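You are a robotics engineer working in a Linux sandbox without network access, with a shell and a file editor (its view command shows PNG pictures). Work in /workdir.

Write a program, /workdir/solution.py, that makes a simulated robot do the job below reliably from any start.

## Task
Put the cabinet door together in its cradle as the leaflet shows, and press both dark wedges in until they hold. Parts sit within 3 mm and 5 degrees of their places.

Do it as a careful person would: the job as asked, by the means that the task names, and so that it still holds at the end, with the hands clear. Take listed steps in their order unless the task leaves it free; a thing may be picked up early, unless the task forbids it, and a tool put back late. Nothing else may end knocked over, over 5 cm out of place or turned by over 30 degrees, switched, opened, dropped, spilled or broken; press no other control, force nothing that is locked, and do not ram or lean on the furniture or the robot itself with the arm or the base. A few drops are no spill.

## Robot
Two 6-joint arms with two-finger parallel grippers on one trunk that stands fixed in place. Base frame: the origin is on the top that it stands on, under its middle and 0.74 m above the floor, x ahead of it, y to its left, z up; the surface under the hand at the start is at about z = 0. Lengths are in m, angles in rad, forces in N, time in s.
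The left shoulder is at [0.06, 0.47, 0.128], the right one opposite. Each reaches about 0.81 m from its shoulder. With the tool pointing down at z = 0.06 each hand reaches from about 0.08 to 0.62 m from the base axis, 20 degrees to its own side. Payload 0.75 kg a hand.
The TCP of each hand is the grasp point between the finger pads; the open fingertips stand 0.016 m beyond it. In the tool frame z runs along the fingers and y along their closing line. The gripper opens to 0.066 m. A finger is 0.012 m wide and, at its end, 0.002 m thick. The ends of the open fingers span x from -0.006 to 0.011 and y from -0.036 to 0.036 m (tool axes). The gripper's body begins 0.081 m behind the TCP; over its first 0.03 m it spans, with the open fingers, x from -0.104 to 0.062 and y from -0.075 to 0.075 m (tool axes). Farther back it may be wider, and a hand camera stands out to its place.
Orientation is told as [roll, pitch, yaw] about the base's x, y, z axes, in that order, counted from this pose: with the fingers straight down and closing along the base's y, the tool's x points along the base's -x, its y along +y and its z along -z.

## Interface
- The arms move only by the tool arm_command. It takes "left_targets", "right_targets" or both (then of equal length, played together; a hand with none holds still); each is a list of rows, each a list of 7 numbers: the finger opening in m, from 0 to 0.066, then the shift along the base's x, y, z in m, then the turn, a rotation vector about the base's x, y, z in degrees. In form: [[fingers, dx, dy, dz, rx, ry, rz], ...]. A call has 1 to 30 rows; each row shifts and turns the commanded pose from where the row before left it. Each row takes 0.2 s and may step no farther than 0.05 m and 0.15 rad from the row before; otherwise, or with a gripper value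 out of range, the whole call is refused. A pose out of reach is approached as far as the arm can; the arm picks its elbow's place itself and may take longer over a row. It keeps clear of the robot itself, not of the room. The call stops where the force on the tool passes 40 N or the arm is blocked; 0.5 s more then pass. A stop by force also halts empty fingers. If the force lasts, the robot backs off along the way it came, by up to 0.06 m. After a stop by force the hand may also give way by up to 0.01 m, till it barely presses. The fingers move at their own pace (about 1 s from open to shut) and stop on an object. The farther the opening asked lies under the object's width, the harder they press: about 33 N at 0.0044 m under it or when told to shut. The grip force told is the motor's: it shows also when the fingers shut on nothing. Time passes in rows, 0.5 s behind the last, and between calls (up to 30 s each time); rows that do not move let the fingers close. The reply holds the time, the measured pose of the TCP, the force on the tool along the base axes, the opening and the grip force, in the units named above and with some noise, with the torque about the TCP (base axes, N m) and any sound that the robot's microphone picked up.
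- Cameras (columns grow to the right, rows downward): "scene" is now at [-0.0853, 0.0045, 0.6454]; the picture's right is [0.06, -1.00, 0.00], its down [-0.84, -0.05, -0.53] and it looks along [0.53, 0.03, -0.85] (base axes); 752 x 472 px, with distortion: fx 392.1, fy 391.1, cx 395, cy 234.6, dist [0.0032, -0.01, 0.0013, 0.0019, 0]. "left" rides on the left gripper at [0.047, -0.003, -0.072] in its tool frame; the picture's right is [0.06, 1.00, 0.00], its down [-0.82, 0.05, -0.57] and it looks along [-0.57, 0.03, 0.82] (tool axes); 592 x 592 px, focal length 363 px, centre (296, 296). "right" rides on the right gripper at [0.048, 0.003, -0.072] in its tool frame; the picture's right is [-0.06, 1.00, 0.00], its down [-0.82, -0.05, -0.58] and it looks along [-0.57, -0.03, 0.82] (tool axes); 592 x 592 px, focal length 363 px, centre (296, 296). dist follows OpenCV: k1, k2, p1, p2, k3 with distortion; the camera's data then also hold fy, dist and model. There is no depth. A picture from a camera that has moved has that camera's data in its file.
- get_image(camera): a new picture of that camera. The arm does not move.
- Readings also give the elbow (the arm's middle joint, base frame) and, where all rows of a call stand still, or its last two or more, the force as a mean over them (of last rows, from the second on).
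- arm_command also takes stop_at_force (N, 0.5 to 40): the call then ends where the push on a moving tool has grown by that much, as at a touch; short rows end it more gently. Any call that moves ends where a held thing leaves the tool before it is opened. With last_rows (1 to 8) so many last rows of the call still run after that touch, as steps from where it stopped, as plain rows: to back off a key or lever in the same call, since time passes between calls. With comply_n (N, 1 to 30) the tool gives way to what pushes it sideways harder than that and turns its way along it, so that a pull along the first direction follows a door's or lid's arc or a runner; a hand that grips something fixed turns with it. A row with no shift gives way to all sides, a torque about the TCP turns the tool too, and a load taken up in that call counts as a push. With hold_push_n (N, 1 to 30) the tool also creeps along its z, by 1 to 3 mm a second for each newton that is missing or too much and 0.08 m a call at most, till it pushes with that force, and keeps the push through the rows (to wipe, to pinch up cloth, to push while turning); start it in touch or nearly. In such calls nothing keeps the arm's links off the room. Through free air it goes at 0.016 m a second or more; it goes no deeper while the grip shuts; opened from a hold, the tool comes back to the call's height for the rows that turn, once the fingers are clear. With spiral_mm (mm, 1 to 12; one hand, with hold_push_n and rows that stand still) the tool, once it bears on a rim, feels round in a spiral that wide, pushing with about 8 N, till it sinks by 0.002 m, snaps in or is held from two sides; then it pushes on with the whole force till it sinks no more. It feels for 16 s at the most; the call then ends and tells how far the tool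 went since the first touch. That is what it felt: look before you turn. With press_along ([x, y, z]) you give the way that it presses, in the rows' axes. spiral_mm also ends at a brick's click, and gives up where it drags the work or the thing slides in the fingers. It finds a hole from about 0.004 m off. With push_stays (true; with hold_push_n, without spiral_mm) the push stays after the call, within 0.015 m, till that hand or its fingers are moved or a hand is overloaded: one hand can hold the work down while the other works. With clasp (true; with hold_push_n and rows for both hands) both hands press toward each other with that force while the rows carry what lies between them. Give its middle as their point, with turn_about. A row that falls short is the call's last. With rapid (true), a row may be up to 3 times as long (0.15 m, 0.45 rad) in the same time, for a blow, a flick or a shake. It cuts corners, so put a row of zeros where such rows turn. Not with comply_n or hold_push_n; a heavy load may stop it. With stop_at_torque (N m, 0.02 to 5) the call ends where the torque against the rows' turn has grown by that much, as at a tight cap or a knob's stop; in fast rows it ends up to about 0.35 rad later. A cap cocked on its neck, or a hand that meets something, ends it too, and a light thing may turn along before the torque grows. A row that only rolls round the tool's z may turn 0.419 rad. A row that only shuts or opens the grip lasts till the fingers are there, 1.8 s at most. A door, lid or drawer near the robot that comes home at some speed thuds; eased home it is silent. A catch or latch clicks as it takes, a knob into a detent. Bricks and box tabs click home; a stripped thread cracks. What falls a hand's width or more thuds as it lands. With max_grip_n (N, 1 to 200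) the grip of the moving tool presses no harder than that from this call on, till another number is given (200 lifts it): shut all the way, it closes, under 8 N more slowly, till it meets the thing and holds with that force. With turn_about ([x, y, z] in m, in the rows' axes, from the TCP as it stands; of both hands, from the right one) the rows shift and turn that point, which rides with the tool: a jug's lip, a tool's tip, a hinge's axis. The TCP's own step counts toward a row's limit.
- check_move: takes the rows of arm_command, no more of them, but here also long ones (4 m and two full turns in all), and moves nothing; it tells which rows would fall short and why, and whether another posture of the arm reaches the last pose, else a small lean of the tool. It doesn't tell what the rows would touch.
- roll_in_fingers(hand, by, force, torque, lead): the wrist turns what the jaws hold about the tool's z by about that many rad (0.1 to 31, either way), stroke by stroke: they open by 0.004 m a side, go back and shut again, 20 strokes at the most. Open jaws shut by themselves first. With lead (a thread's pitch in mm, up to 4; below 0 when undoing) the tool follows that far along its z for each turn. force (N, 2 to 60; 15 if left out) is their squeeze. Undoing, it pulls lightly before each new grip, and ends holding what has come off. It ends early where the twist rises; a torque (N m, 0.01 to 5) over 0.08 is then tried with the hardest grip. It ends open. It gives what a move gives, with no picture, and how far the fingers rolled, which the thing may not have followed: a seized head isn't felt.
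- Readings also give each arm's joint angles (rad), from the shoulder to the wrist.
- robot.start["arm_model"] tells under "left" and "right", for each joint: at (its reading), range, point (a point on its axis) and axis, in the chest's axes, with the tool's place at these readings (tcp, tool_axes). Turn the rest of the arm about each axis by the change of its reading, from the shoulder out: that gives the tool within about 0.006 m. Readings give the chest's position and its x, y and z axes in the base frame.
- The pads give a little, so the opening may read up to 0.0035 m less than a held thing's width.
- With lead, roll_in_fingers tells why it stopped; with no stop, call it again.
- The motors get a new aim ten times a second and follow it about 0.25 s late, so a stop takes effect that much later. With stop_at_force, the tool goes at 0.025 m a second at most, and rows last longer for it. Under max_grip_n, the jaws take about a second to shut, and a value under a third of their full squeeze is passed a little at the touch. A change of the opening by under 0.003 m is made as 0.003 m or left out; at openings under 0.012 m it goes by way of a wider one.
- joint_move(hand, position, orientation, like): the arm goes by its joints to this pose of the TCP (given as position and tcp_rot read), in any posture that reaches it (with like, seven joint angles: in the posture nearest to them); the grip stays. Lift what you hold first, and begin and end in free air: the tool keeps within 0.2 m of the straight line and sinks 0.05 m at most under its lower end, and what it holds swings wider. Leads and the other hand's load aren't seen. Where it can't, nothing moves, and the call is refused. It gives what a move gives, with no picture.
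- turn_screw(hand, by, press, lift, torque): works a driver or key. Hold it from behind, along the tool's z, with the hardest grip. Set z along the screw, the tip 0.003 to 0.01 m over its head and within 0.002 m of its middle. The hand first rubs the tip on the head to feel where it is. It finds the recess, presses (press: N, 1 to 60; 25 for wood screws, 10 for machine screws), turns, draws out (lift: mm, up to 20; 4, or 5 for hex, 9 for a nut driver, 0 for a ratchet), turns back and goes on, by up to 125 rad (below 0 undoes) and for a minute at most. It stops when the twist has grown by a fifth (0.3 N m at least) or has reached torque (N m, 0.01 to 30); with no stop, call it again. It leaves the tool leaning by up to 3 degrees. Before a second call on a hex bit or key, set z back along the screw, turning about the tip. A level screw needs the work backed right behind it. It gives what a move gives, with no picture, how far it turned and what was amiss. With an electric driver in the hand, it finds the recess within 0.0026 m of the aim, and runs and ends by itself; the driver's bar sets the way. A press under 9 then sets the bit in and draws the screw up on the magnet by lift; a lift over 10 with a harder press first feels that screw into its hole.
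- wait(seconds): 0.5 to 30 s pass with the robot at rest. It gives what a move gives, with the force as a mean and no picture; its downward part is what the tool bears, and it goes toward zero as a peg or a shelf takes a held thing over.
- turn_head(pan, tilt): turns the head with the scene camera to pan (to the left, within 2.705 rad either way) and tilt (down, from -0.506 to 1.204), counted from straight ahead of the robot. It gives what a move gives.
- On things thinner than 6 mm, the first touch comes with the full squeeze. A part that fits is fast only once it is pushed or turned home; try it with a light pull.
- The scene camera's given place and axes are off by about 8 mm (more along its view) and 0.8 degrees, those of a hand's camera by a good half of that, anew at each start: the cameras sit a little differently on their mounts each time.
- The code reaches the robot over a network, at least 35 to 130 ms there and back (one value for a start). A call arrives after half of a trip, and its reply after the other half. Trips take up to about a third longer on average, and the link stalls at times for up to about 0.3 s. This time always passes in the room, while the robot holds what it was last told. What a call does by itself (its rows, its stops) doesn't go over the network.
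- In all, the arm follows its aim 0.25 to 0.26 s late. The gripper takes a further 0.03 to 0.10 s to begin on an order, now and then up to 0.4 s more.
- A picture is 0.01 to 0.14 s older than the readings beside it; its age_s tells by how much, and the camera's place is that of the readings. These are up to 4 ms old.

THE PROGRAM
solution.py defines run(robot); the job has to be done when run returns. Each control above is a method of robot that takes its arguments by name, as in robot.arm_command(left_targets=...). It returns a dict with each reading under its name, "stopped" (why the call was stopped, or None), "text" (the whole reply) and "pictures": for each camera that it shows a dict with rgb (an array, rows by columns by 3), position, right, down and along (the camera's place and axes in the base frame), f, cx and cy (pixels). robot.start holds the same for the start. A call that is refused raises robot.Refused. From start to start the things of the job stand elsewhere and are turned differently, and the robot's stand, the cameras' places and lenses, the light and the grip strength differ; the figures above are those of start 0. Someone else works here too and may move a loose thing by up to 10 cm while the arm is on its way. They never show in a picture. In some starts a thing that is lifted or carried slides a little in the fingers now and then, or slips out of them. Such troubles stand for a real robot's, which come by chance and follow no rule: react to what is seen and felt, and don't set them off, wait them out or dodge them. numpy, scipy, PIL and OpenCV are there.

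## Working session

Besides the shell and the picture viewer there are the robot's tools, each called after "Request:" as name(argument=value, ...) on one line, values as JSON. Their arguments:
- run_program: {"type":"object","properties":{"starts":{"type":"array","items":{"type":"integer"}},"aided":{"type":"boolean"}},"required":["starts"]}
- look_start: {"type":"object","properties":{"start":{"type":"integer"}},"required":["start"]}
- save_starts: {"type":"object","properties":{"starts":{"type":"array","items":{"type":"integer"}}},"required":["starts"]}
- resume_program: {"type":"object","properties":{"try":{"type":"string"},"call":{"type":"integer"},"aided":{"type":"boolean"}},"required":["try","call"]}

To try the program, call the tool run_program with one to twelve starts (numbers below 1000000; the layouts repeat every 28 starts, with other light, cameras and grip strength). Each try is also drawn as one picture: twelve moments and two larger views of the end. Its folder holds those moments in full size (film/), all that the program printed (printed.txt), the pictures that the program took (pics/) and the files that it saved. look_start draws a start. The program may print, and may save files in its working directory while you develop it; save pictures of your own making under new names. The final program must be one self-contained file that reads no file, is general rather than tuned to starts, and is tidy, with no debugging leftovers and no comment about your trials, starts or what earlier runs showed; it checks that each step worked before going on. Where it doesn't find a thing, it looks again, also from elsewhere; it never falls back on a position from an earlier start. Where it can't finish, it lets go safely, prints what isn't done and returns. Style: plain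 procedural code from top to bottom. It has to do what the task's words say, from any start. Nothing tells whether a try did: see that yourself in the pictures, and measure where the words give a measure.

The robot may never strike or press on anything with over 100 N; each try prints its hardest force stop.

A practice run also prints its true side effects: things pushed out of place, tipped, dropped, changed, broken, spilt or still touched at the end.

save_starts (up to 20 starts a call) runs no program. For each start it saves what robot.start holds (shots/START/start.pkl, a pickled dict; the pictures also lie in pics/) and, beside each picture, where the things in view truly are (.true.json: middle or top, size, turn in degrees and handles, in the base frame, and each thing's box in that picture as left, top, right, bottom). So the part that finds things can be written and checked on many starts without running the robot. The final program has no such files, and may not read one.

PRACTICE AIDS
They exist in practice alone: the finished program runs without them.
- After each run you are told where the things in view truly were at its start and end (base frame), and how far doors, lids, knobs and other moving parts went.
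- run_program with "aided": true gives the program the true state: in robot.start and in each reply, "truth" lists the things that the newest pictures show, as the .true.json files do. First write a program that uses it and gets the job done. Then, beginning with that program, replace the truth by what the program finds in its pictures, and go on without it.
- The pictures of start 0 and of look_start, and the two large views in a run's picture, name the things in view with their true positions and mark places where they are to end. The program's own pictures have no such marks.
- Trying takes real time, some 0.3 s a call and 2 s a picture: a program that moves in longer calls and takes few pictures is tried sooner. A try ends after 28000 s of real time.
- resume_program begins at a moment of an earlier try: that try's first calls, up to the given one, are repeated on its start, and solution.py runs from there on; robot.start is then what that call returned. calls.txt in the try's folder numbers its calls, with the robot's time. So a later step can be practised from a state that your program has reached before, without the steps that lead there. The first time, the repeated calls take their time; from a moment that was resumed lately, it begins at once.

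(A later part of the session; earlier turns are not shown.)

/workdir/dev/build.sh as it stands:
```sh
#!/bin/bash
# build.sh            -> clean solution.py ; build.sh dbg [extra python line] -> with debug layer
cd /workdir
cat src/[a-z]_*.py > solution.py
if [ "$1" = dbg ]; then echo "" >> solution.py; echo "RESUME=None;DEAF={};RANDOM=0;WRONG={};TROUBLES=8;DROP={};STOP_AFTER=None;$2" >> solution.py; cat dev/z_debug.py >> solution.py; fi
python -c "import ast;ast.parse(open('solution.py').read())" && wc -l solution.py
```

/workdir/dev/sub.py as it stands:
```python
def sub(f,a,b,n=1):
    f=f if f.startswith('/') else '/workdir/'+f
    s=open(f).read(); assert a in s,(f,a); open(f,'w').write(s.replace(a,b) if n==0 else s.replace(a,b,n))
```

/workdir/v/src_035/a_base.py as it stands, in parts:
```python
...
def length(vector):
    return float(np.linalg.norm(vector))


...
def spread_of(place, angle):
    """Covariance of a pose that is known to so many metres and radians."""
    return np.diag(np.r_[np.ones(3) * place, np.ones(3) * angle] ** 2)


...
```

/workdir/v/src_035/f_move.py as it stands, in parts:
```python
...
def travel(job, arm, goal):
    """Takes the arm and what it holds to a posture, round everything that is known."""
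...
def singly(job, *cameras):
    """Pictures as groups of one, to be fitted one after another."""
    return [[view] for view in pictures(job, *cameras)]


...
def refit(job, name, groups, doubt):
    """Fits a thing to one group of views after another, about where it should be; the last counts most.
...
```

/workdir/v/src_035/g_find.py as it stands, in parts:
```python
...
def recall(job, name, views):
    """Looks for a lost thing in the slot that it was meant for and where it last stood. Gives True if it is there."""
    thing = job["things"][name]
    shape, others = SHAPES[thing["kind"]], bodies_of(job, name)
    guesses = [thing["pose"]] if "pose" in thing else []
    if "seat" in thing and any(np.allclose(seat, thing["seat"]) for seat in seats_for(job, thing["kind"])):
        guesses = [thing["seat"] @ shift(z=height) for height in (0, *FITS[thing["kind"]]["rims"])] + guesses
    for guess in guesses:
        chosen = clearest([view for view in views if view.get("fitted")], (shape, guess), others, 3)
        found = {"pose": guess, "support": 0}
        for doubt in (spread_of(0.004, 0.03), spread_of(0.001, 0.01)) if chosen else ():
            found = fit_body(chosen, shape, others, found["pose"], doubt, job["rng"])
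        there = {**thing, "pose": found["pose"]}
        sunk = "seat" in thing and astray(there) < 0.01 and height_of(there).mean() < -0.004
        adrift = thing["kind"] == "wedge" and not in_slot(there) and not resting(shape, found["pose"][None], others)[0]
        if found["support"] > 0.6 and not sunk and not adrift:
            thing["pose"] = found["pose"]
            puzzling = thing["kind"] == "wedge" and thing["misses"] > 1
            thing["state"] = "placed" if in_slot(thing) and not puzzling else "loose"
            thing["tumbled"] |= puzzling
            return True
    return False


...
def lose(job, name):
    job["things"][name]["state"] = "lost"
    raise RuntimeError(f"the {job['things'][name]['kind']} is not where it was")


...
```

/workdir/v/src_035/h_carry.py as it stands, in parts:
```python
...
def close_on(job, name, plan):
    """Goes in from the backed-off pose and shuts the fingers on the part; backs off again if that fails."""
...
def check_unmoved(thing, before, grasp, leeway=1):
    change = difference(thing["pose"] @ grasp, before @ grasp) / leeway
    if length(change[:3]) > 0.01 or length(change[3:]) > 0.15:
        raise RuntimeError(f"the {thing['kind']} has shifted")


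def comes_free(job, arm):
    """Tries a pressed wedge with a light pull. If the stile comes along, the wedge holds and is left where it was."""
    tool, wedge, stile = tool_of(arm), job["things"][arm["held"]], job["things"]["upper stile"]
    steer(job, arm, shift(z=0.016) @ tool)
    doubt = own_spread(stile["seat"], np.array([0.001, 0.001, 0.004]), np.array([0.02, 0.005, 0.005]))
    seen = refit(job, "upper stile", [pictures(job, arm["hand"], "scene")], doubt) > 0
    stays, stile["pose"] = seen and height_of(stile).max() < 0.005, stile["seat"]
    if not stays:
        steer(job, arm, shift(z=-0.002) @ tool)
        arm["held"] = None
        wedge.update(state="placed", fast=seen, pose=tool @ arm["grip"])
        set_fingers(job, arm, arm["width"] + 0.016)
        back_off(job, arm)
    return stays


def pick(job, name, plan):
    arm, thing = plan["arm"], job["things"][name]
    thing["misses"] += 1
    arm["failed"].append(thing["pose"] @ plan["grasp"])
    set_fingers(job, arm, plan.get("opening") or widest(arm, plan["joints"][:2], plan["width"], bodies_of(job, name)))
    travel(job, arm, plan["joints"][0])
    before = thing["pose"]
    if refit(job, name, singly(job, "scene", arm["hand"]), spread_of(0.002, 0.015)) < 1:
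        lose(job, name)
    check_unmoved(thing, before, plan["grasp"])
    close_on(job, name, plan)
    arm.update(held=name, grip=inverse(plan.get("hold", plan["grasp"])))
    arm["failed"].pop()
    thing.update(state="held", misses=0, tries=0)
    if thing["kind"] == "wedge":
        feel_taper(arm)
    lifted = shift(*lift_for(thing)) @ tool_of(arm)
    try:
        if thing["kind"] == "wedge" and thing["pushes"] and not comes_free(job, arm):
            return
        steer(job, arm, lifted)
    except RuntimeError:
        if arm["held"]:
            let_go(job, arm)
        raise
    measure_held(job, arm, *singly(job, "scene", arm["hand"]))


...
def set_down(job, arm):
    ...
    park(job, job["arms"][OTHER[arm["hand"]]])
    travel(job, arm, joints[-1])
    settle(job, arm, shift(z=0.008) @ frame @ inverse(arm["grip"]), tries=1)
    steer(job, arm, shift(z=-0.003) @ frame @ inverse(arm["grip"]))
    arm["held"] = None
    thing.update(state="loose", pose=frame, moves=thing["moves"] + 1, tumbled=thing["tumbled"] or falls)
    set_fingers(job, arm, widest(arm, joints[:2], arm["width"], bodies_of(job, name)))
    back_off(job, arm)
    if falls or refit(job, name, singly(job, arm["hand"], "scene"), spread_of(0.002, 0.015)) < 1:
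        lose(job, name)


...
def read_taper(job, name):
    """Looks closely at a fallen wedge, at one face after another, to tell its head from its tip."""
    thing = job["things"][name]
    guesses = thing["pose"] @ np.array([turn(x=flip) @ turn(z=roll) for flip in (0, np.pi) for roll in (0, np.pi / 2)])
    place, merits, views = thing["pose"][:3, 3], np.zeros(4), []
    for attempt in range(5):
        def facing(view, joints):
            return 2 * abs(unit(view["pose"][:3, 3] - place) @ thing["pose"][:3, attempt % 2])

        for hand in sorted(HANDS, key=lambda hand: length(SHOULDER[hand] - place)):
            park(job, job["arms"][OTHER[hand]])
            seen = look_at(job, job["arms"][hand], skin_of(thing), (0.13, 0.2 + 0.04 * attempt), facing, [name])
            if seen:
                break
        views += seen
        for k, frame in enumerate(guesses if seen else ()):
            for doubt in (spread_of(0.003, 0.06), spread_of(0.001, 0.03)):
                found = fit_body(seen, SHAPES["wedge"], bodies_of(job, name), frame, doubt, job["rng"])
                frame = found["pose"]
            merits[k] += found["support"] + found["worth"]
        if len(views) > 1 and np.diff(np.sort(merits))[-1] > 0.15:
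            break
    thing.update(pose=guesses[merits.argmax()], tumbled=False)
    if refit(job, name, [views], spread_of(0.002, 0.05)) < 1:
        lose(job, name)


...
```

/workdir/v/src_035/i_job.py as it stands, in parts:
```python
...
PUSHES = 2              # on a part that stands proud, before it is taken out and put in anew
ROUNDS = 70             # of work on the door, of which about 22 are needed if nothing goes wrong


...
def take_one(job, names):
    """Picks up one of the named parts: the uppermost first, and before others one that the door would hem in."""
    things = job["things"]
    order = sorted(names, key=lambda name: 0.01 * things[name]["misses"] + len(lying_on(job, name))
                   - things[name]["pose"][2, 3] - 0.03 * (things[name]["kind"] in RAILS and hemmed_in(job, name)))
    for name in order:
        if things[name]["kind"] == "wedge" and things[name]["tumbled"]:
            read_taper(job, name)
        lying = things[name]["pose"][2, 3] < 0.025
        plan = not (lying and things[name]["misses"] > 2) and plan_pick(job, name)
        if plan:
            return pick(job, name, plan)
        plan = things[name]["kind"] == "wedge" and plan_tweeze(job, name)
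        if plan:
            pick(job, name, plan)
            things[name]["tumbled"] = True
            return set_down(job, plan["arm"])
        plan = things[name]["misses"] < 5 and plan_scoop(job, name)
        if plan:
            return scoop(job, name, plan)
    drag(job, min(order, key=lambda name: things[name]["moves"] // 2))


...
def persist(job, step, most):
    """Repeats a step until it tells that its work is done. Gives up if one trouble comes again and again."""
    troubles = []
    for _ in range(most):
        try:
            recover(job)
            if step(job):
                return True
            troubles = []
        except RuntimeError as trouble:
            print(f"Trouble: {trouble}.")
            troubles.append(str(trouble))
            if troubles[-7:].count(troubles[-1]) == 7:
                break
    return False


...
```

```bash
cd /workdir; cat > /tmp/e1.py <<'EOF'
import sys; sys.path.insert(0,'dev')
from sub import sub
sub('src/h_carry.py','''    thing.update(pose=guesses[merits.argmax()], tumbled=False)
    if refit(job, name, [views], spread_of(0.002, 0.05)) < 1:
        lose(job, name)
''','''    thing["pose"] = guesses[merits.argmax()]
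    if refit(job, name, [views], spread_of(0.002, 0.05)) < 1:
        lose(job, name)
    thing["tumbled"] = False
''')
sub('src/h_carry.py','''    if falls or refit(job, name, singly(job, arm["hand"], "scene"), spread_of(0.002, 0.015)) < 1:
        lose(job, name)
''','''    if falls or refit(job, name, singly(job, arm["hand"], "scene"), spread_of(0.002, 0.015)) < 1:
        thing["state"] = "lost"
''')
sub('src/h_carry.py','''    travel(job, arm, plan["joints"][0])
    before = thing["pose"]
    if refit(job, name, singly(job, "scene", arm["hand"]), spread_of(0.002, 0.015)) < 1:
        lose(job, name)
    check_unmoved(thing, before, plan["grasp"])
    close_on(job, name, plan)
''','''    approach(job, name, plan)
    close_on(job, name, plan)
''')
sub('src/h_carry.py','''    travel(job, arm, plan["joints"][0])
    before = thing["pose"]
    if refit(job, name, singly(job, "scene", arm["hand"]), spread_of(0.002, 0.015)) < 1:
        lose(job, name)
    check_unmoved(thing, before, plan["grasp"])
    above, outside''','''    before = thing["pose"]
    approach(job, name, plan)
    above, outside''')
sub('src/h_carry.py','''def comes_free(job, arm):''','''def approach(job, name, plan):
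    """Takes the hand up to the part and sees that it is still there. An unclear view will do from the third time on."""
    arm, thing = plan["arm"], job["things"][name]
    travel(job, arm, plan["joints"][0])
    before = thing["pose"]
    if refit(job, name, singly(job, "scene", arm["hand"]), spread_of(0.002, 0.015)) < (1 if thing["misses"] < 3 else 0):
        lose(job, name)
    check_unmoved(thing, before, plan["grasp"])


def comes_free(job, arm):''')
sub('src/i_job.py','''            if troubles[-7:].count(troubles[-1]) == 7:''','''            if troubles[-PATIENCE:].count(troubles[-1]) == PATIENCE:''')
sub('src/i_job.py','''ROUNDS = 70             # of work on the door, of which about 22 are needed if nothing goes wrong
''','''ROUNDS = 80             # of work on the door, of which about 22 are needed if nothing goes wrong
PATIENCE = 12           # how often the same trouble may come in a row
''')
EOF
python /tmp/e1.py; grep -n "misses" src/*.py; awk 'length>120' src/*.py; cat src/d_see.py
```

```text
src/g_find.py:91:        thing.update(misses=0, moves=0, tries=0, pushes=0, puts=0, fast=False, tumbled=False)
src/g_find.py:149:            puzzling = thing["kind"] == "wedge" and thing["misses"] > 1
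src/g_find.py:172:            thing.update(kind=kind, pose=found["pose"], state="loose", misses=0)
src/h_carry.py:243:    if refit(job, name, singly(job, "scene", arm["hand"]), spread_of(0.002, 0.015)) < (1 if thing["misses"] < 3 else 0):
src/h_carry.py:266:    thing["misses"] += 1
src/h_carry.py:273:    thing.update(state="held", misses=0, tries=0)
src/h_carry.py:540:    thing.update(state="lost", misses=0)
src/h_carry.py:575:    thing["misses"] += 1
src/h_carry.py:597:    thing.update(state="held", misses=0, tries=0)
src/i_job.py:186:        thing["misses"] += 1
src/i_job.py:270:    order = sorted(names, key=lambda name: 0.01 * things[name]["misses"] + len(lying_on(job, name))
src/i_job.py:276:        plan = not (lying and things[name]["misses"] > 2) and plan_pick(job, name)
src/i_job.py:284:        plan = things[name]["misses"] < 5 and plan_scoop(job, name)
# ---------------------------------------------------------------- pictures

def cast(bodies, eye, rays):
    """Depth, material, surface normal and body number of what each ray meets first."""
    depth = np.where(rays[:, 2] < -1e-6, -eye[2] / np.minimum(rays[:, 2], -1e-6), 9.0)
    material = np.where((depth < 5) & on_table(eye + rays * depth[:, None]), TABLE, UNKNOWN)
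    normal = np.tile([0.0, 0.0, 1.0], (len(rays), 1))
    owner = np.full(len(rays), -1)
    for number, (shape, frame) in enumerate(bodies):
        start, ways = (eye - frame[:3, 3]) @ frame[:3, :3], rays @ frame[:3, :3] + 1e-12
        one, two = (shape["low"] - start) / ways, (shape["high"] - start) / ways
        near, far = np.minimum(one, two).max(1), np.maximum(one, two).min(1)
        met = np.nonzero((near <= far) & (far > 0) & (near < depth))[0]
        if not len(met):
            continue
        planes = shape["planes"]
        slope = (ways[met] @ planes[..., :3].reshape(-1, 3).T).reshape(len(met), *planes.shape[:2])
        slope[np.abs(slope) < 1e-12] = 1e-12
        cuts = -(planes[..., :3] @ start + planes[..., 3]) / slope
        entries = np.where(slope < 0, cuts, -9)
        face, entry = entries.argmax(2), entries.max(2)
        entry[(entry > np.where(slope > 0, cuts, 9).min(2)) | (entry <= 0)] = 99
        solid = entry.argmin(1)
        rows = np.nonzero(entry.min(1) < depth[met])[0]
        met, solid = met[rows], solid[rows]
        depth[met], material[met], owner[met] = entry[rows, solid], shape["material"], number
        normal[met] = planes[solid, face[rows, solid], :3] @ frame[:3, :3].T
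        for dot in shape["dots"]:
            material[met[np.linalg.norm(start + ways[met] * depth[met, None] - dot, axis=1) < 0.0038]] = WHITE
    return depth, material, normal, owner


def view_of(picture):
    """A picture without lens distortion, with its camera's told pose."""
    rgb, focus = picture["rgb"], picture["f"]
    centre = np.array([picture["cx"], picture["cy"]]) - 0.5
    if picture.get("dist") is not None:
        lens = np.array([[focus, 0, centre[0]], [0, picture.get("fy", focus), centre[1]], [0, 0, 1]])
        ideal = np.array([[focus, 0, centre[0]], [0, focus, centre[1]], [0, 0, 1]])
        maps = cv2.initUndistortRectifyMap(lens, np.array(picture["dist"], float), None, ideal,
                                           rgb.shape[1::-1], cv2.CV_32FC1)
        rgb = cv2.remap(rgb, *maps, cv2.INTER_CUBIC, borderMode=cv2.BORDER_REPLICATE)
    u, _, v = np.linalg.svd(np.array([picture["right"], picture["down"], picture["along"]]).T)
    return {"image": cv2.GaussianBlur(rgb.astype(np.float32), (0, 0), 0.6), "focus": focus, "centre": centre,
            "size": np.array(rgb.shape[1::-1]), "pose": pose(u @ v, picture["position"]), "robot": []}


def project(view, points):
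    seen = (points - view["pose"][:3, 3]) @ view["pose"][:3, :3]
    return seen[..., :2] / np.maximum(seen[..., 2:], 1e-4) * view["focus"] + view["centre"], seen[..., 2]


def rays_of(view, pixels):
    return np.c_[(pixels - view["centre"]) / view["focus"], np.ones(len(pixels))] @ view["pose"][:3, :3].T


def look_through(view, bodies, pixels):
    return cast(bodies + view["robot"], view["pose"][:3, 3], rays_of(view, pixels))


def in_frame(view, pixels, depth):
    return (depth > 0.02) & ((pixels > 3) & (pixels < view["size"] - 4)).all(-1)


def colours_at(view, pixels):
    column, row = np.clip(np.round(pixels).astype(int), 0, view["size"] - 1).T
    return view["image"][row, column]


def table_colour(view, bodies):
    """Logarithm of the bare table's colour in this view, or None if too little of it shows."""
    pixels = np.mgrid[8:view["size"][0]:16, 8:view["size"][1]:16].reshape(2, -1).T.astype(float)
    colours = np.log(colours_at(view, pixels[look_through(view, bodies, pixels)[1] == TABLE]) + 4)
    if len(colours) < 80:
        return None
    warmth, light = colours[:, 0] - colours[:, 2], colours.mean(1)
    alike = (np.abs(warmth - warmth[:, None]) < 0.07) & (np.abs(light - light[:, None]) < 0.15)
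    return np.median(colours[alike[alike.sum(1).argmax()]], 0)


# Per material: least and most warmth and redness against the table's colour, and its brightness.
LOOKS = np.array([[-9, 9, -9, 9, 0.5], [-0.3, 0.11, -9, 9, 0.62], [0.06, 0.36, -9, 9, 0.42],
                  [0.37, 9, -9, 0.145, 0.85], [0.6, 9, 0.17, 9, 0.55], [0.45, 9, 0.125, 0.23, 0.3],
                  [0.05, 0.45, -9, 9, 1.1], [0.07, 0.36, -9, 9, 1.1], [-9, 9, -9, 9, 0.15]])


def off_colour(view, colours, material):
    """How far these colours lie outside the material's range; not above zero if within it."""
    tint = np.log(colours + 4) - view["table"]
    warmth = tint[..., 0] - tint[..., 2]
    redness = tint[..., 0] - tint[..., 1] - 0.33 * warmth
    looks = np.moveaxis(LOOKS[material], -1, 0)
    glare = np.where(colours[..., 0] > 247, 0.3, 0.0)
    return np.maximum(np.maximum(looks[0] - warmth - glare, warmth - looks[1]),
                      np.maximum(looks[2] - redness - glare, redness - looks[3]))


# ---------------------------------------------------------------- fitting edges

def edge_samples(view, bodies, numbers, gap):
    """Points about gap pixels apart on those edges of the numbered bodies that should show."""
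    points = np.vstack([apply(bodies[n][1], bodies[n][0]["points"]) for n in numbers])
    ways = np.vstack([bodies[n][0]["ways"] @ bodies[n][1][:3, :3].T for n in numbers])
    pixels, depth = project(view, points)
    along = (project(view, points + 1e-4 * ways)[0] - pixels) / 1e-4
    scale = np.linalg.norm(along, axis=1)
    kept = np.nonzero(in_frame(view, pixels, depth) & (scale * depth > 0.15 * view["focus"])
                      & (np.arange(len(points)) * 0.618034 % 1 < scale * 0.002 / gap))[0]
    kept = kept[look_through(view, bodies, pixels[kept])[0] > depth[kept] - 4e-4]
    across = along[kept, ::-1] * [1, -1] / scale[kept, None]
    far, sides, normal, _ = look_through(view, bodies, np.vstack([pixels[kept] - 1.3 * across,
                                                                  pixels[kept] + 1.3 * across]))
    far, sides, normal = far.reshape(2, -1), sides.reshape(2, -1), normal.reshape(2, -1, 3)
    light = np.log(LOOKS[sides, 4] * (0.62 + 0.38 * np.maximum(normal[..., 2], -0.5)))
    flat = ((sides[0] == sides[1]) & ((normal[0] * normal[1]).sum(1) > 0.98)
            & (np.abs(far[0] - far[1]) < 0.003 + 0.01 * depth[kept]))
    shows = ~flat & ~((sides == ROBOT) & (far < depth[kept] + 0.003)).any(0)
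    step = np.where((sides != UNKNOWN).all(0), light[1] - light[0], 0)
    return {"points": points[kept][shows], "pixels": pixels[kept][shows], "depth": depth[kept][shows],
            "across": across[shows], "sides": sides[:, shows], "step": step[shows]}


def edge_slopes(view, samples, centre):
    """Pixels that each sample moves across its edge as the body is nudged about centre."""
    ray = (samples["pixels"] - view["centre"]) / view["focus"]
    pull = np.c_[samples["across"], -(samples["across"] * ray).sum(1)] * view["focus"] / samples["depth"][:, None]
    pull = pull @ view["pose"][:3, :3].T
    return np.c_[pull, np.cross(samples["points"] - centre, pull)]


def edges_near(view, samples, reach):
    """Offsets and worths of the likeliest picture edges within reach pixels of each sample."""
    steps = np.arange(-2 * reach - 5, 2 * reach + 6) * 0.5
    line = samples["pixels"][:, None] + steps[:, None] * samples["across"][:, None]
    colours = 0
    for aside in (-1.5, 0, 1.5):
        spots = (line + aside * (samples["across"][:, ::-1] * [-1, 1])[:, None]).astype(np.float32)
        colours = colours + cv2.remap(view["image"], spots[..., 0], spots[..., 1], cv2.INTER_LINEAR,
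                                      borderMode=cv2.BORDER_REPLICATE) / 3
    light = colours.mean(2)
    change = colours[:, 6:-2] - colours[:, 2:-6]
    contrast = np.sqrt((change ** 2).mean(2))
    strength = contrast / (np.maximum(light[:, :-8], light[:, 8:]) * 0.7 + 45)
    worth = strength / (strength + 0.08) * np.clip(strength / 0.04 - 0.5, 0, 1)
    for side, part in zip(samples["sides"], (np.s_[:, :-8], np.s_[:, 8:])):
        wrong = off_colour(view, colours[part], side[:, None]) - 2 / (light[part] + 3)
        worth *= np.clip(1 - wrong / 0.15, 0.05, 1)
    shaded = (samples["sides"][0] == samples["sides"][1]) | (samples["sides"] == WHITE).any(0)
    reverse = (np.abs(samples["step"]) > 0.25)[:, None] & (change.mean(2) * samples["step"][:, None] < 0)
    worth *= np.where(reverse, np.where(shaded, 0.3, 0.7)[:, None], 1)
    before, here, after = contrast[:, :-2], contrast[:, 1:-1], contrast[:, 2:]
    worth = worth[:, 1:-1] * ((here >= before) & (here > after))
    offsets = steps[5:-5] + 0.25 * np.clip((before - after) / np.minimum(before - 2 * here + after, -1e-6), -1, 1)
    best = np.argsort(-worth, axis=1)[:, :3 + reach // 10]
    return np.take_along_axis(offsets, best, 1), np.take_along_axis(worth, best, 1)


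def best_change(slopes, offsets, worth, root, reach, rng):
    """Anneals toward the change, among those that root allows, that puts most samples on edges."""
    moves = (slopes @ root).astype(np.float32)
    steps = np.arange(-2 * reach, 2 * reach + 1, dtype=np.float32) * 0.5
    gaps = (steps[None, None] - offsets.T[..., None].astype(np.float32)) ** 2
    rows = np.arange(len(moves)) * len(steps)
    tries = np.vstack([np.zeros(6), rng.normal(size=(1500, 6)) * rng.uniform(0.5, 1.3, (1500, 1))])
    stiffness = moves.T @ moves / len(moves)
    width = max(np.sqrt(np.trace(stiffness)) / 3, 1.0)
    while True:
        table = (np.exp(gaps * np.float32(-0.5 / width ** 2)) * worth.T[..., None]).max(0).ravel()
        scatter = np.linalg.cholesky(np.linalg.inv(stiffness / (0.6 * width) ** 2 + 4 * np.eye(6)))
        for _ in range(2):
            cells = np.clip((tries.astype(np.float32) @ moves.T * 2 + 2 * reach + 0.5).astype(int), 0, 4 * reach)
            best = tries[np.argsort(0.002 * (tries ** 2).sum(1) - table[cells + rows].mean(1))[:40]]
            tries = np.vstack([best, np.repeat(best, 12, 0)
                               + rng.normal(size=(480, 6)) @ scatter.T * rng.uniform(0.2, 1, (480, 1))])
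        if width <= 1:
            return root @ best[0]
        width = max(width * 0.65, 1.0)


def align(gather, start, doubt, rng):
    """Fits a pose to picture edges. gather(pose, gap) lists (view, samples, slopes) for that pose.

    Gives the pose, the weight of what was seen, and the share of the outline that was found.
    """
    frame, root, prior = start, np.linalg.cholesky(doubt), np.linalg.inv(doubt)
    unseen = {"pose": start, "weight": np.zeros((6, 6)), "support": 0.0, "worth": 0.0, "count": 0}
    for share, width in ((1, 0), (0.35, 0), (0, 2.5), (0, 1.4), (0, 1)):
        seen = [item for item in gather(frame, 8 if share else 3) if len(item[2])]
        if sum(len(item[2]) for item in seen) < 8:
            return unseen
        slopes = np.vstack([item[2] for item in seen])
        blur = np.sqrt(((slopes @ root * share) ** 2).sum(1).mean())
        if share and blur < 1.2:
            continue
        reach = int(min(90, 3 * blur + 5))
        offsets, worth = map(np.vstack, zip(*(edges_near(view, samples, reach) for view, samples, _ in seen)))
        if share:
            frame = nudged(frame, best_change(slopes, offsets, worth, root * share, reach, rng))
            continue
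        nearest = (worth * np.exp(-0.5 * (offsets / width) ** 2)).argmax(1)[:, None]
        offsets, worth = np.take_along_axis(offsets, nearest, 1)[:, 0], np.take_along_axis(worth, nearest, 1)[:, 0]
        change = np.zeros(6)
        for _ in range(4):
            trust = worth / (1 + ((offsets - slopes @ change) / (0.5 * width)) ** 2) ** 2
            weight = slopes.T @ (slopes * trust[:, None])
            change = np.linalg.solve(weight + prior, slopes.T @ (trust * offsets) - prior @ difference(frame, start))
        frame = nudged(frame, change)
    worth = worth * (np.abs(offsets - slopes @ change) < 1.2)
    sides = np.hstack([item[1]["sides"] for item in seen])
    outline = (sides[0] != sides[1]) & (sides != UNKNOWN).all(0)
    return {"pose": frame, "weight": weight, "worth": float(worth.mean()), "count": int(outline.sum()),
            "support": float((worth[outline] > 0.2).sum() / (outline.sum() + 3))}


def fit_camera(view, fixed, others, start, doubt, rng):
    """Fits the view's pose to the fixed bodies."""
    def gather(frame, gap):
        moved = {**view, "pose": frame}
        samples = edge_samples(moved, fixed + others, range(len(fixed)), gap)
        return [(moved, samples, -edge_slopes(moved, samples, frame[:3, 3]))]
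    return align(gather, start, doubt, rng)


def fit_body(views, shape, others, start, doubt, rng):
    """Fits one body's pose to several views."""
    def gather(frame, gap):
        each = [edge_samples(view, [(shape, frame)] + others, [0], gap) for view in views]
        return [(view, samples, edge_slopes(view, samples, frame[:3, 3])) for view, samples in zip(views, each)]
    return align(gather, start, doubt, rng)


def sharpness(view, body, others):
    """The weight with which this view would fix the body's pose, going by the edges that should show."""
    samples = edge_samples(view, [body] + others, [0], 3)
    slopes, sides = edge_slopes(view, samples, body[1][:3, 3]), samples["sides"]
    worth = np.where(sides[0] == sides[1], np.clip(np.abs(samples["step"]), 0.03, 0.4), 0.7)
    return slopes.T @ (slopes * np.where((sides == UNKNOWN).any(0), 0.15, worth)[:, None])


def showing(view, points, others):
    """Which of the points lie in the picture and are not hidden."""
    pixels, depth = project(view, points)
    shown = in_frame(view, pixels, depth)
    shown[shown] = look_through(view, others, pixels[shown])[0] > depth[shown] - 0.002
    return shown


def clearest(views, body, others, count):
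    """The views that show the body best, from directions that differ."""
    ways = np.array([view["pose"][:3, 3] - body[1][:3, 3] for view in views])
    far = np.linalg.norm(ways, axis=1)
    points = apply(body[1], body[0]["skin"][:40])
    worth = np.array([showing(view, points, others).mean() for view in views]) ** 2 / far ** 0.5
    ways = ways / far[:, None]
    chosen = []
    while len(chosen) < count and worth.max() > 0:
        chosen.append(views[worth.argmax()])
        worth = worth * np.minimum(np.linalg.norm(ways - ways[worth.argmax()], axis=1) / 0.6, 1)
    return chosen


# ---------------------------------------------------------------- finding loose things

def silhouette(view, bodies):
    mask = np.zeros(view["size"][::-1], np.uint8)
    for shape, frame in bodies:
        for solid in shape["solids"]:
            pixels, depth = project(view, apply(frame, solid))
            if depth.max() > 0.01 and depth.min() > -0.01:
                corners = cv2.convexHull(np.clip(pixels, -20000, 20000).round().astype(np.int32))
                cv2.fillConvexPoly(mask, corners, 1)
    return cv2.dilate(mask, np.ones((3, 3), np.uint8)) > 0


def in_recess(view, bodies, mask):
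    """Those of the masked pixels that look into a slot or groove, where wood is as dark as a wedge."""
    eye, rays = view["pose"][:3, 3], rays_of(view, np.argwhere(mask)[:, ::-1])
    fronts = eye + rays * (cast(bodies, eye, rays)[0][:, None] - 0.0015)
    sunk = np.zeros(mask.shape, np.uint8)
    for shape, frame in bodies:
        local = apply(inverse(frame), fronts)
        sunk[mask] |= ((local > shape["low"]) & (local < shape["high"])).all(1)
    return cv2.dilate(sunk, np.ones((5, 5), np.uint8)) > 0


def evidence(view, material, known):
    """Per pixel: 1 for the material where nothing known explains it, -2 where it can't be, else about 0."""
    image = view["image"]
    bare = off_colour(view, image, TABLE) <= 0
    match = off_colour(view, image, material) <= 0
    light = np.log(image + 4).mean(2) - view["table"].mean()
    if material in (GREY, PAPER):
        match &= (light > 0.1) == (material == PAPER)
    coarse = np.mgrid[2:view["size"][0]:4, 2:view["size"][1]:4].T
    eye, rays = view["pose"][:3, 3], rays_of(view, coarse.reshape(-1, 2))
    margin = np.array([0.09, 0.04]) * (material == BROWN)
    ground = on_table(eye - rays * eye[2] / np.minimum(rays[:, 2:], -1e-6), margin).reshape(coarse.shape[:2])
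    ground = cv2.resize(np.uint8(ground), image.shape[1::-1], interpolation=cv2.INTER_NEAREST) > 0
    alike = (RED, BROWN, PAPER) if material in (RED, BROWN) else (material, PAPER)
    same = [body for body in known if body[0]["material"] in alike]
    result = np.where(bare, -2.0, 0.3 if material in (GREY, PAPER) else -0.5).astype(np.float32)
    result[silhouette(view, known)] = 0
    result[match] = ((ground | (material == PAPER)) & ~silhouette(view, same))[match]
    if material == BROWN:
        dark = (result == 1) & (light > -1.8) & (light < 0.05)
        patches = cv2.morphologyEx(np.uint8(dark), cv2.MORPH_OPEN, np.ones((3, 3)))
        result[match & (cv2.dilate(patches, np.ones((3, 3))) == 0)] = 0
        result[in_recess(view, [body for body in known if body[0]["material"] == WOOD], result == 1)] = 0
    result[silhouette(view, view["robot"])] = 0
    result[[0, -1]] = result[:, [0, -1]] = 0
    return result


def votes(views, maps, points):
    """Each view's evidence for these points."""
    result = []
    for view, found in zip(views, maps):
        seen = (points - view["pose"][:3, 3].astype(np.float32)) @ view["pose"][:3, :3].astype(np.float32)
        pixels = seen[..., :2] * (view["focus"] / np.maximum(seen[..., 2:], 1e-3)) + (view["centre"] + 0.5)
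        pixels = np.clip(pixels, 0, view["size"] - 1).astype(np.int32)
        result.append(found[pixels[..., 1], pixels[..., 0]])
    return np.array(result)


def agreement(ballots):
    return ballots.sum(0) / ((ballots != 0).sum(0) + 0.15 * len(ballots))


def resting(shape, frames, known):
    """Which of these poses of a small thing lie on the table or on a known body, and not inside one."""
    points = shape["points"][::4] @ np.swapaxes(frames[:, :3, :3], 1, 2) + frames[:, None, :3, 3]
    lowest = points[..., 2].min(1)
    result = (np.minimum(gaps_to(known, points, 0.0), lowest) < 0.004) & (lowest > -0.004)
    for body, frame in known:
        local = apply(inverse(frame), frames[:, :3, 3])
        result &= ~((local > body["low"]) & (local < body["high"])).all(1) | (body["material"] == PAPER)
    return result & on_table(frames[:, :3, 3], 0.03)


def likely_poses(views, shape, known, upright, count, rng):
    """Different poses in which the shape fills the unexplained patches of its colour."""
    maps = [evidence(view, shape["material"], known) for view in views]
    seeds = []
    for view, found in zip(views, maps):
        pixels = np.argwhere(found == 1)[:, ::-1]
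        rays = rays_of(view, pixels[rng.permutation(len(pixels))[:2000]])
        rays = rays[rays[:, 2] < -0.1]
        heights = rng.uniform(0.003, 0.03, len(rays)) * rng.choice([1, 1, 1, 3, 8], len(rays))
        seeds.append(view["pose"][:3, 3] + rays * ((heights - view["pose"][2, 3]) / rays[:, 2])[:, None])
    seeds = np.vstack(seeds).astype(np.float32)
    seeds = seeds[on_table(seeds)]
    seeds = seeds[agreement(votes(views, maps, seeds)) > 0.5]
    if not len(seeds):
        return []
    size = shape["high"] - shape["low"]
    corners = np.vstack(shape["solids"])
    rests = [np.eye(3)] if upright else [rotation((0, np.pi / 2, 0)), rotation((np.pi / 2, 0, 0)), np.eye(3)]
    rests = np.array([rest for rest in rests if upright or np.abs(rest[2] @ size) < 0.15])
    total = 4000
    leans = (rng.random((total, 1)) < 0.4) & (not upright)
    swivel = 1.2 if shape["material"] == PAPER else np.pi / (1 + upright)
    axes = (Rotation.from_rotvec(rng.normal(size=(total, 3)) * [0.2, 0.2, 0] * leans).as_matrix()
            @ about(2, rng.uniform(-1, 1, total) * swivel) @ rests[rng.integers(len(rests), size=total)])
    places = seeds[rng.integers(len(seeds), size=total)] - np.einsum(
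        "nij,nj->ni", axes, shape["skin"][rng.integers(len(shape["skin"]), size=total)] * 0.6)
    places[:, 2] *= (rng.random(total) < 0.4) & (not upright)
    family = np.arange(total)
    rounds = 16
    for step, keep, samples in zip(np.geomspace(1, 0.08, rounds), np.geomspace(100, 16, rounds).astype(int),
                                   np.geomspace(30, 120, rounds).astype(int)):
        places[:, 2] = np.maximum(places[:, 2], -(axes[:, 2] @ corners.T).min(1))
        points = np.vstack([shape["skin"][:samples], shape["halo"][:samples]])
        ballots = votes(views, maps, (points @ np.swapaxes(axes, 1, 2) + places[:, None]).astype(np.float32))
        score = agreement(ballots[..., :samples]).mean(1) + 0.4 * (ballots[..., samples:].min(0) < 0).mean(1)
        score -= ~(resting(shape, pose(axes, places), known) if shape["material"] == BROWN else on_table(places))
        order = np.argsort(-score)
        chosen = []
        for index in order[np.sort(np.unique(family[order], return_index=True)[1])]:
            alike = np.abs(np.einsum("nij,ij->nj", axes[chosen], axes[index])).min(1, initial=1) > 0.96
            if not (alike & (np.linalg.norm(places[chosen] - places[index], axis=1) < 0.1 * size.max())).any():
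                chosen.append(index)
            if len(chosen) == keep:
                break
        best = [(pose(axes[index], places[index]), score[index]) for index in chosen[:count]]
        family = np.repeat(np.arange(len(chosen)), 20)
        axes, places = axes[chosen][family], places[chosen][family]
        change = rng.normal(size=(len(family), 6)) * step * (rng.random((len(family), 6)) < 0.45)
        change[::20] = 0
        slide = np.einsum("nij,nj->ni", axes, change[:, :3] * (0.15 * size + 0.008))
        spin = np.einsum("nij,nj->ni", axes, change[:, 3:] * 0.03 / (np.sqrt(size @ size - size ** 2) + 0.04))
        level = (rng.random(len(family)) < 0.4) | upright
        slide[level, 2] = spin[level, :2] = 0
        axes, places = Rotation.from_rotvec(spin).as_matrix() @ axes, places + slide
    return best


def own_spread(frame, place, angle):
    """Like spread_of, with the doubts given along the frame's own axes."""
    axes = np.kron(np.eye(2), frame[:3, :3])
    return axes @ spread_of(place, angle) @ axes.T


def find(views, shape, known, rng, upright=False):
    """The best fit of the shape to the things in these views that are not yet known, or None."""
    size = shape["high"] - shape["low"]
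    lever = np.sqrt(size @ size - size ** 2)
    best = None
    for frame, score in likely_poses(views, shape, known, upright, 6, rng):
        chosen = clearest(views, (shape, frame), known, 4)
        if score < 0.2 or (best and best["support"] > 0.55 and score < best["score"] - 0.15) or not chosen:
            continue
        for share in (1, 0.5):
            doubt = own_spread(frame, share * (0.004 + 0.03 * size), share * 0.012 / (lever + 0.02))
            found = fit_body(chosen, shape, known, frame, doubt, rng)
            frame = found["pose"]
        if shape["material"] == BROWN and not resting(shape, frame[None], known)[0]:
            found["support"] /= 2
        found.update(score=score, merit=found["support"] + found["worth"] + score)
        if not best or found["merit"] > best["merit"]:
            best = found
    return best
```

```bash
cd /workdir; cat > /tmp/e2.py <<'EOF'
import sys; sys.path.insert(0,'dev')
from sub import sub
sub('src/g_find.py','''            thing["tumbled"] |= puzzling
''','')
sub('src/g_find.py','''            thing.update(kind=kind, pose=found["pose"], state="loose", misses=0)
''','''            if "pose" in thing and length(found["pose"][:3, 3] - thing["pose"][:3, 3]) > 0.015:
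                thing["misses"] = 0
            thing.update(kind=kind, pose=found["pose"], state="loose")
''')
sub('src/i_job.py','''        if things[name]["kind"] == "wedge" and things[name]["tumbled"]:''','''        if things[name]["kind"] == "wedge" and (things[name]["tumbled"] or things[name]["misses"] > 1):''')
EOF
python /tmp/e2.py; awk 'length>120' src/*.py; export OMP_NUM_THREADS=1 OPENBLAS_NUM_THREADS=1; dev/build.sh && cat dev/fk.sh && time dev/fk.sh "0 2" "9 10" | tail -12
```

```text
2607 solution.py
#!/bin/bash
# fk.sh "a b c" "d e f"
cd /workdir; export OMP_NUM_THREADS=1 OPENBLAS_NUM_THREADS=1
(timeout 570 python dev/fake.py $1 > v/f1.txt 2>&1 &  timeout 570 python dev/fake.py $2 > v/f2.txt 2>&1; wait); cat v/f1.txt v/f2.txt | sed -E 's/\| cpu ([0-9]+).*/|\1/; s/ 14 pen-?0.00//; s/ -?0\.[0-9][0-9] ([0-9.]+)\]/ \1]/g' | cut -c1-330 | tail -n 45
0 [0.315 0.03 ] L(0.1) [end 0.1] L(0.5) [mid 0.1] L(1.9) <14 R> [end 0.0] R(0.5) [pan 0.2] v14 R(1.7) <12 L> [pan 0.0] v8 L(0.0) [upp 0.0] R(0.3) [wed 0.0] v6 L(1.0) [wed 0.0] v4 R(0.3) [wed 0.0] v6 |30
2 [0.315 0.03 ] L(0.5) [end 0.1] L(0.4) [mid 0.1] L(1.9) <20 R> [end 0.1] R(0.5) [pan 0.2] v14 R(1.7) <13 L> [pan 0.0] v4 L(0.0) [upp 0.0] R(0.3) [wed 0.0] v6 L(1.0) [wed 0.0] v4 R(0.3) [wed 0.0] v6 |32
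9 [0.315 0.03 ] 14 pen-3.23 L(0.1) [mid 0.1] L(0.6) <18 R> [end 0.0] L(0.6) <11 R> <13 L> [end 0.0] R(0.5) [pan 0.2] v14 R(1.7) <13 L> [pan 0.0] v4 L(0.0) [upp 0.0] R(0.3) [wed 0.0] v6 L(1.0) [wed 0.0] v4 R(0.3) [wed 0.0] v6 |35
10 [0.215 0.03 ] 14 pen-0.13 R(0.0) {down upper stile [ 0.38 -0.2   0.02]} L(0.1) <16 R> [end 0.0] L(0.5) <11 R> [mid 0.0] L(0.5) <15 R> [end 0.5] R(0.4) [pan 0.1] v6 R(1.7) <13 L> [pan 0.0] v6 R(0.0) [upp 0.0] R(0.3) [wed 0.0] v6 L(0.9) [wed 0.0] v4 R(0.3) [wed 0.0] v6 |40
real	1m16.839s
user	2m16.196s
sys	0m2.616s
```

```bash
cd /workdir; rm -rf v/src_036; cp -r src v/src_036; dev/build.sh dbg "TROUBLES=30;RANDOM=9"; df -h /workdir | tail -1; du -sh runs
```

```text
2754 solution.py
/dev/vda        252G   17G   65G  21% /
15G	runs
```

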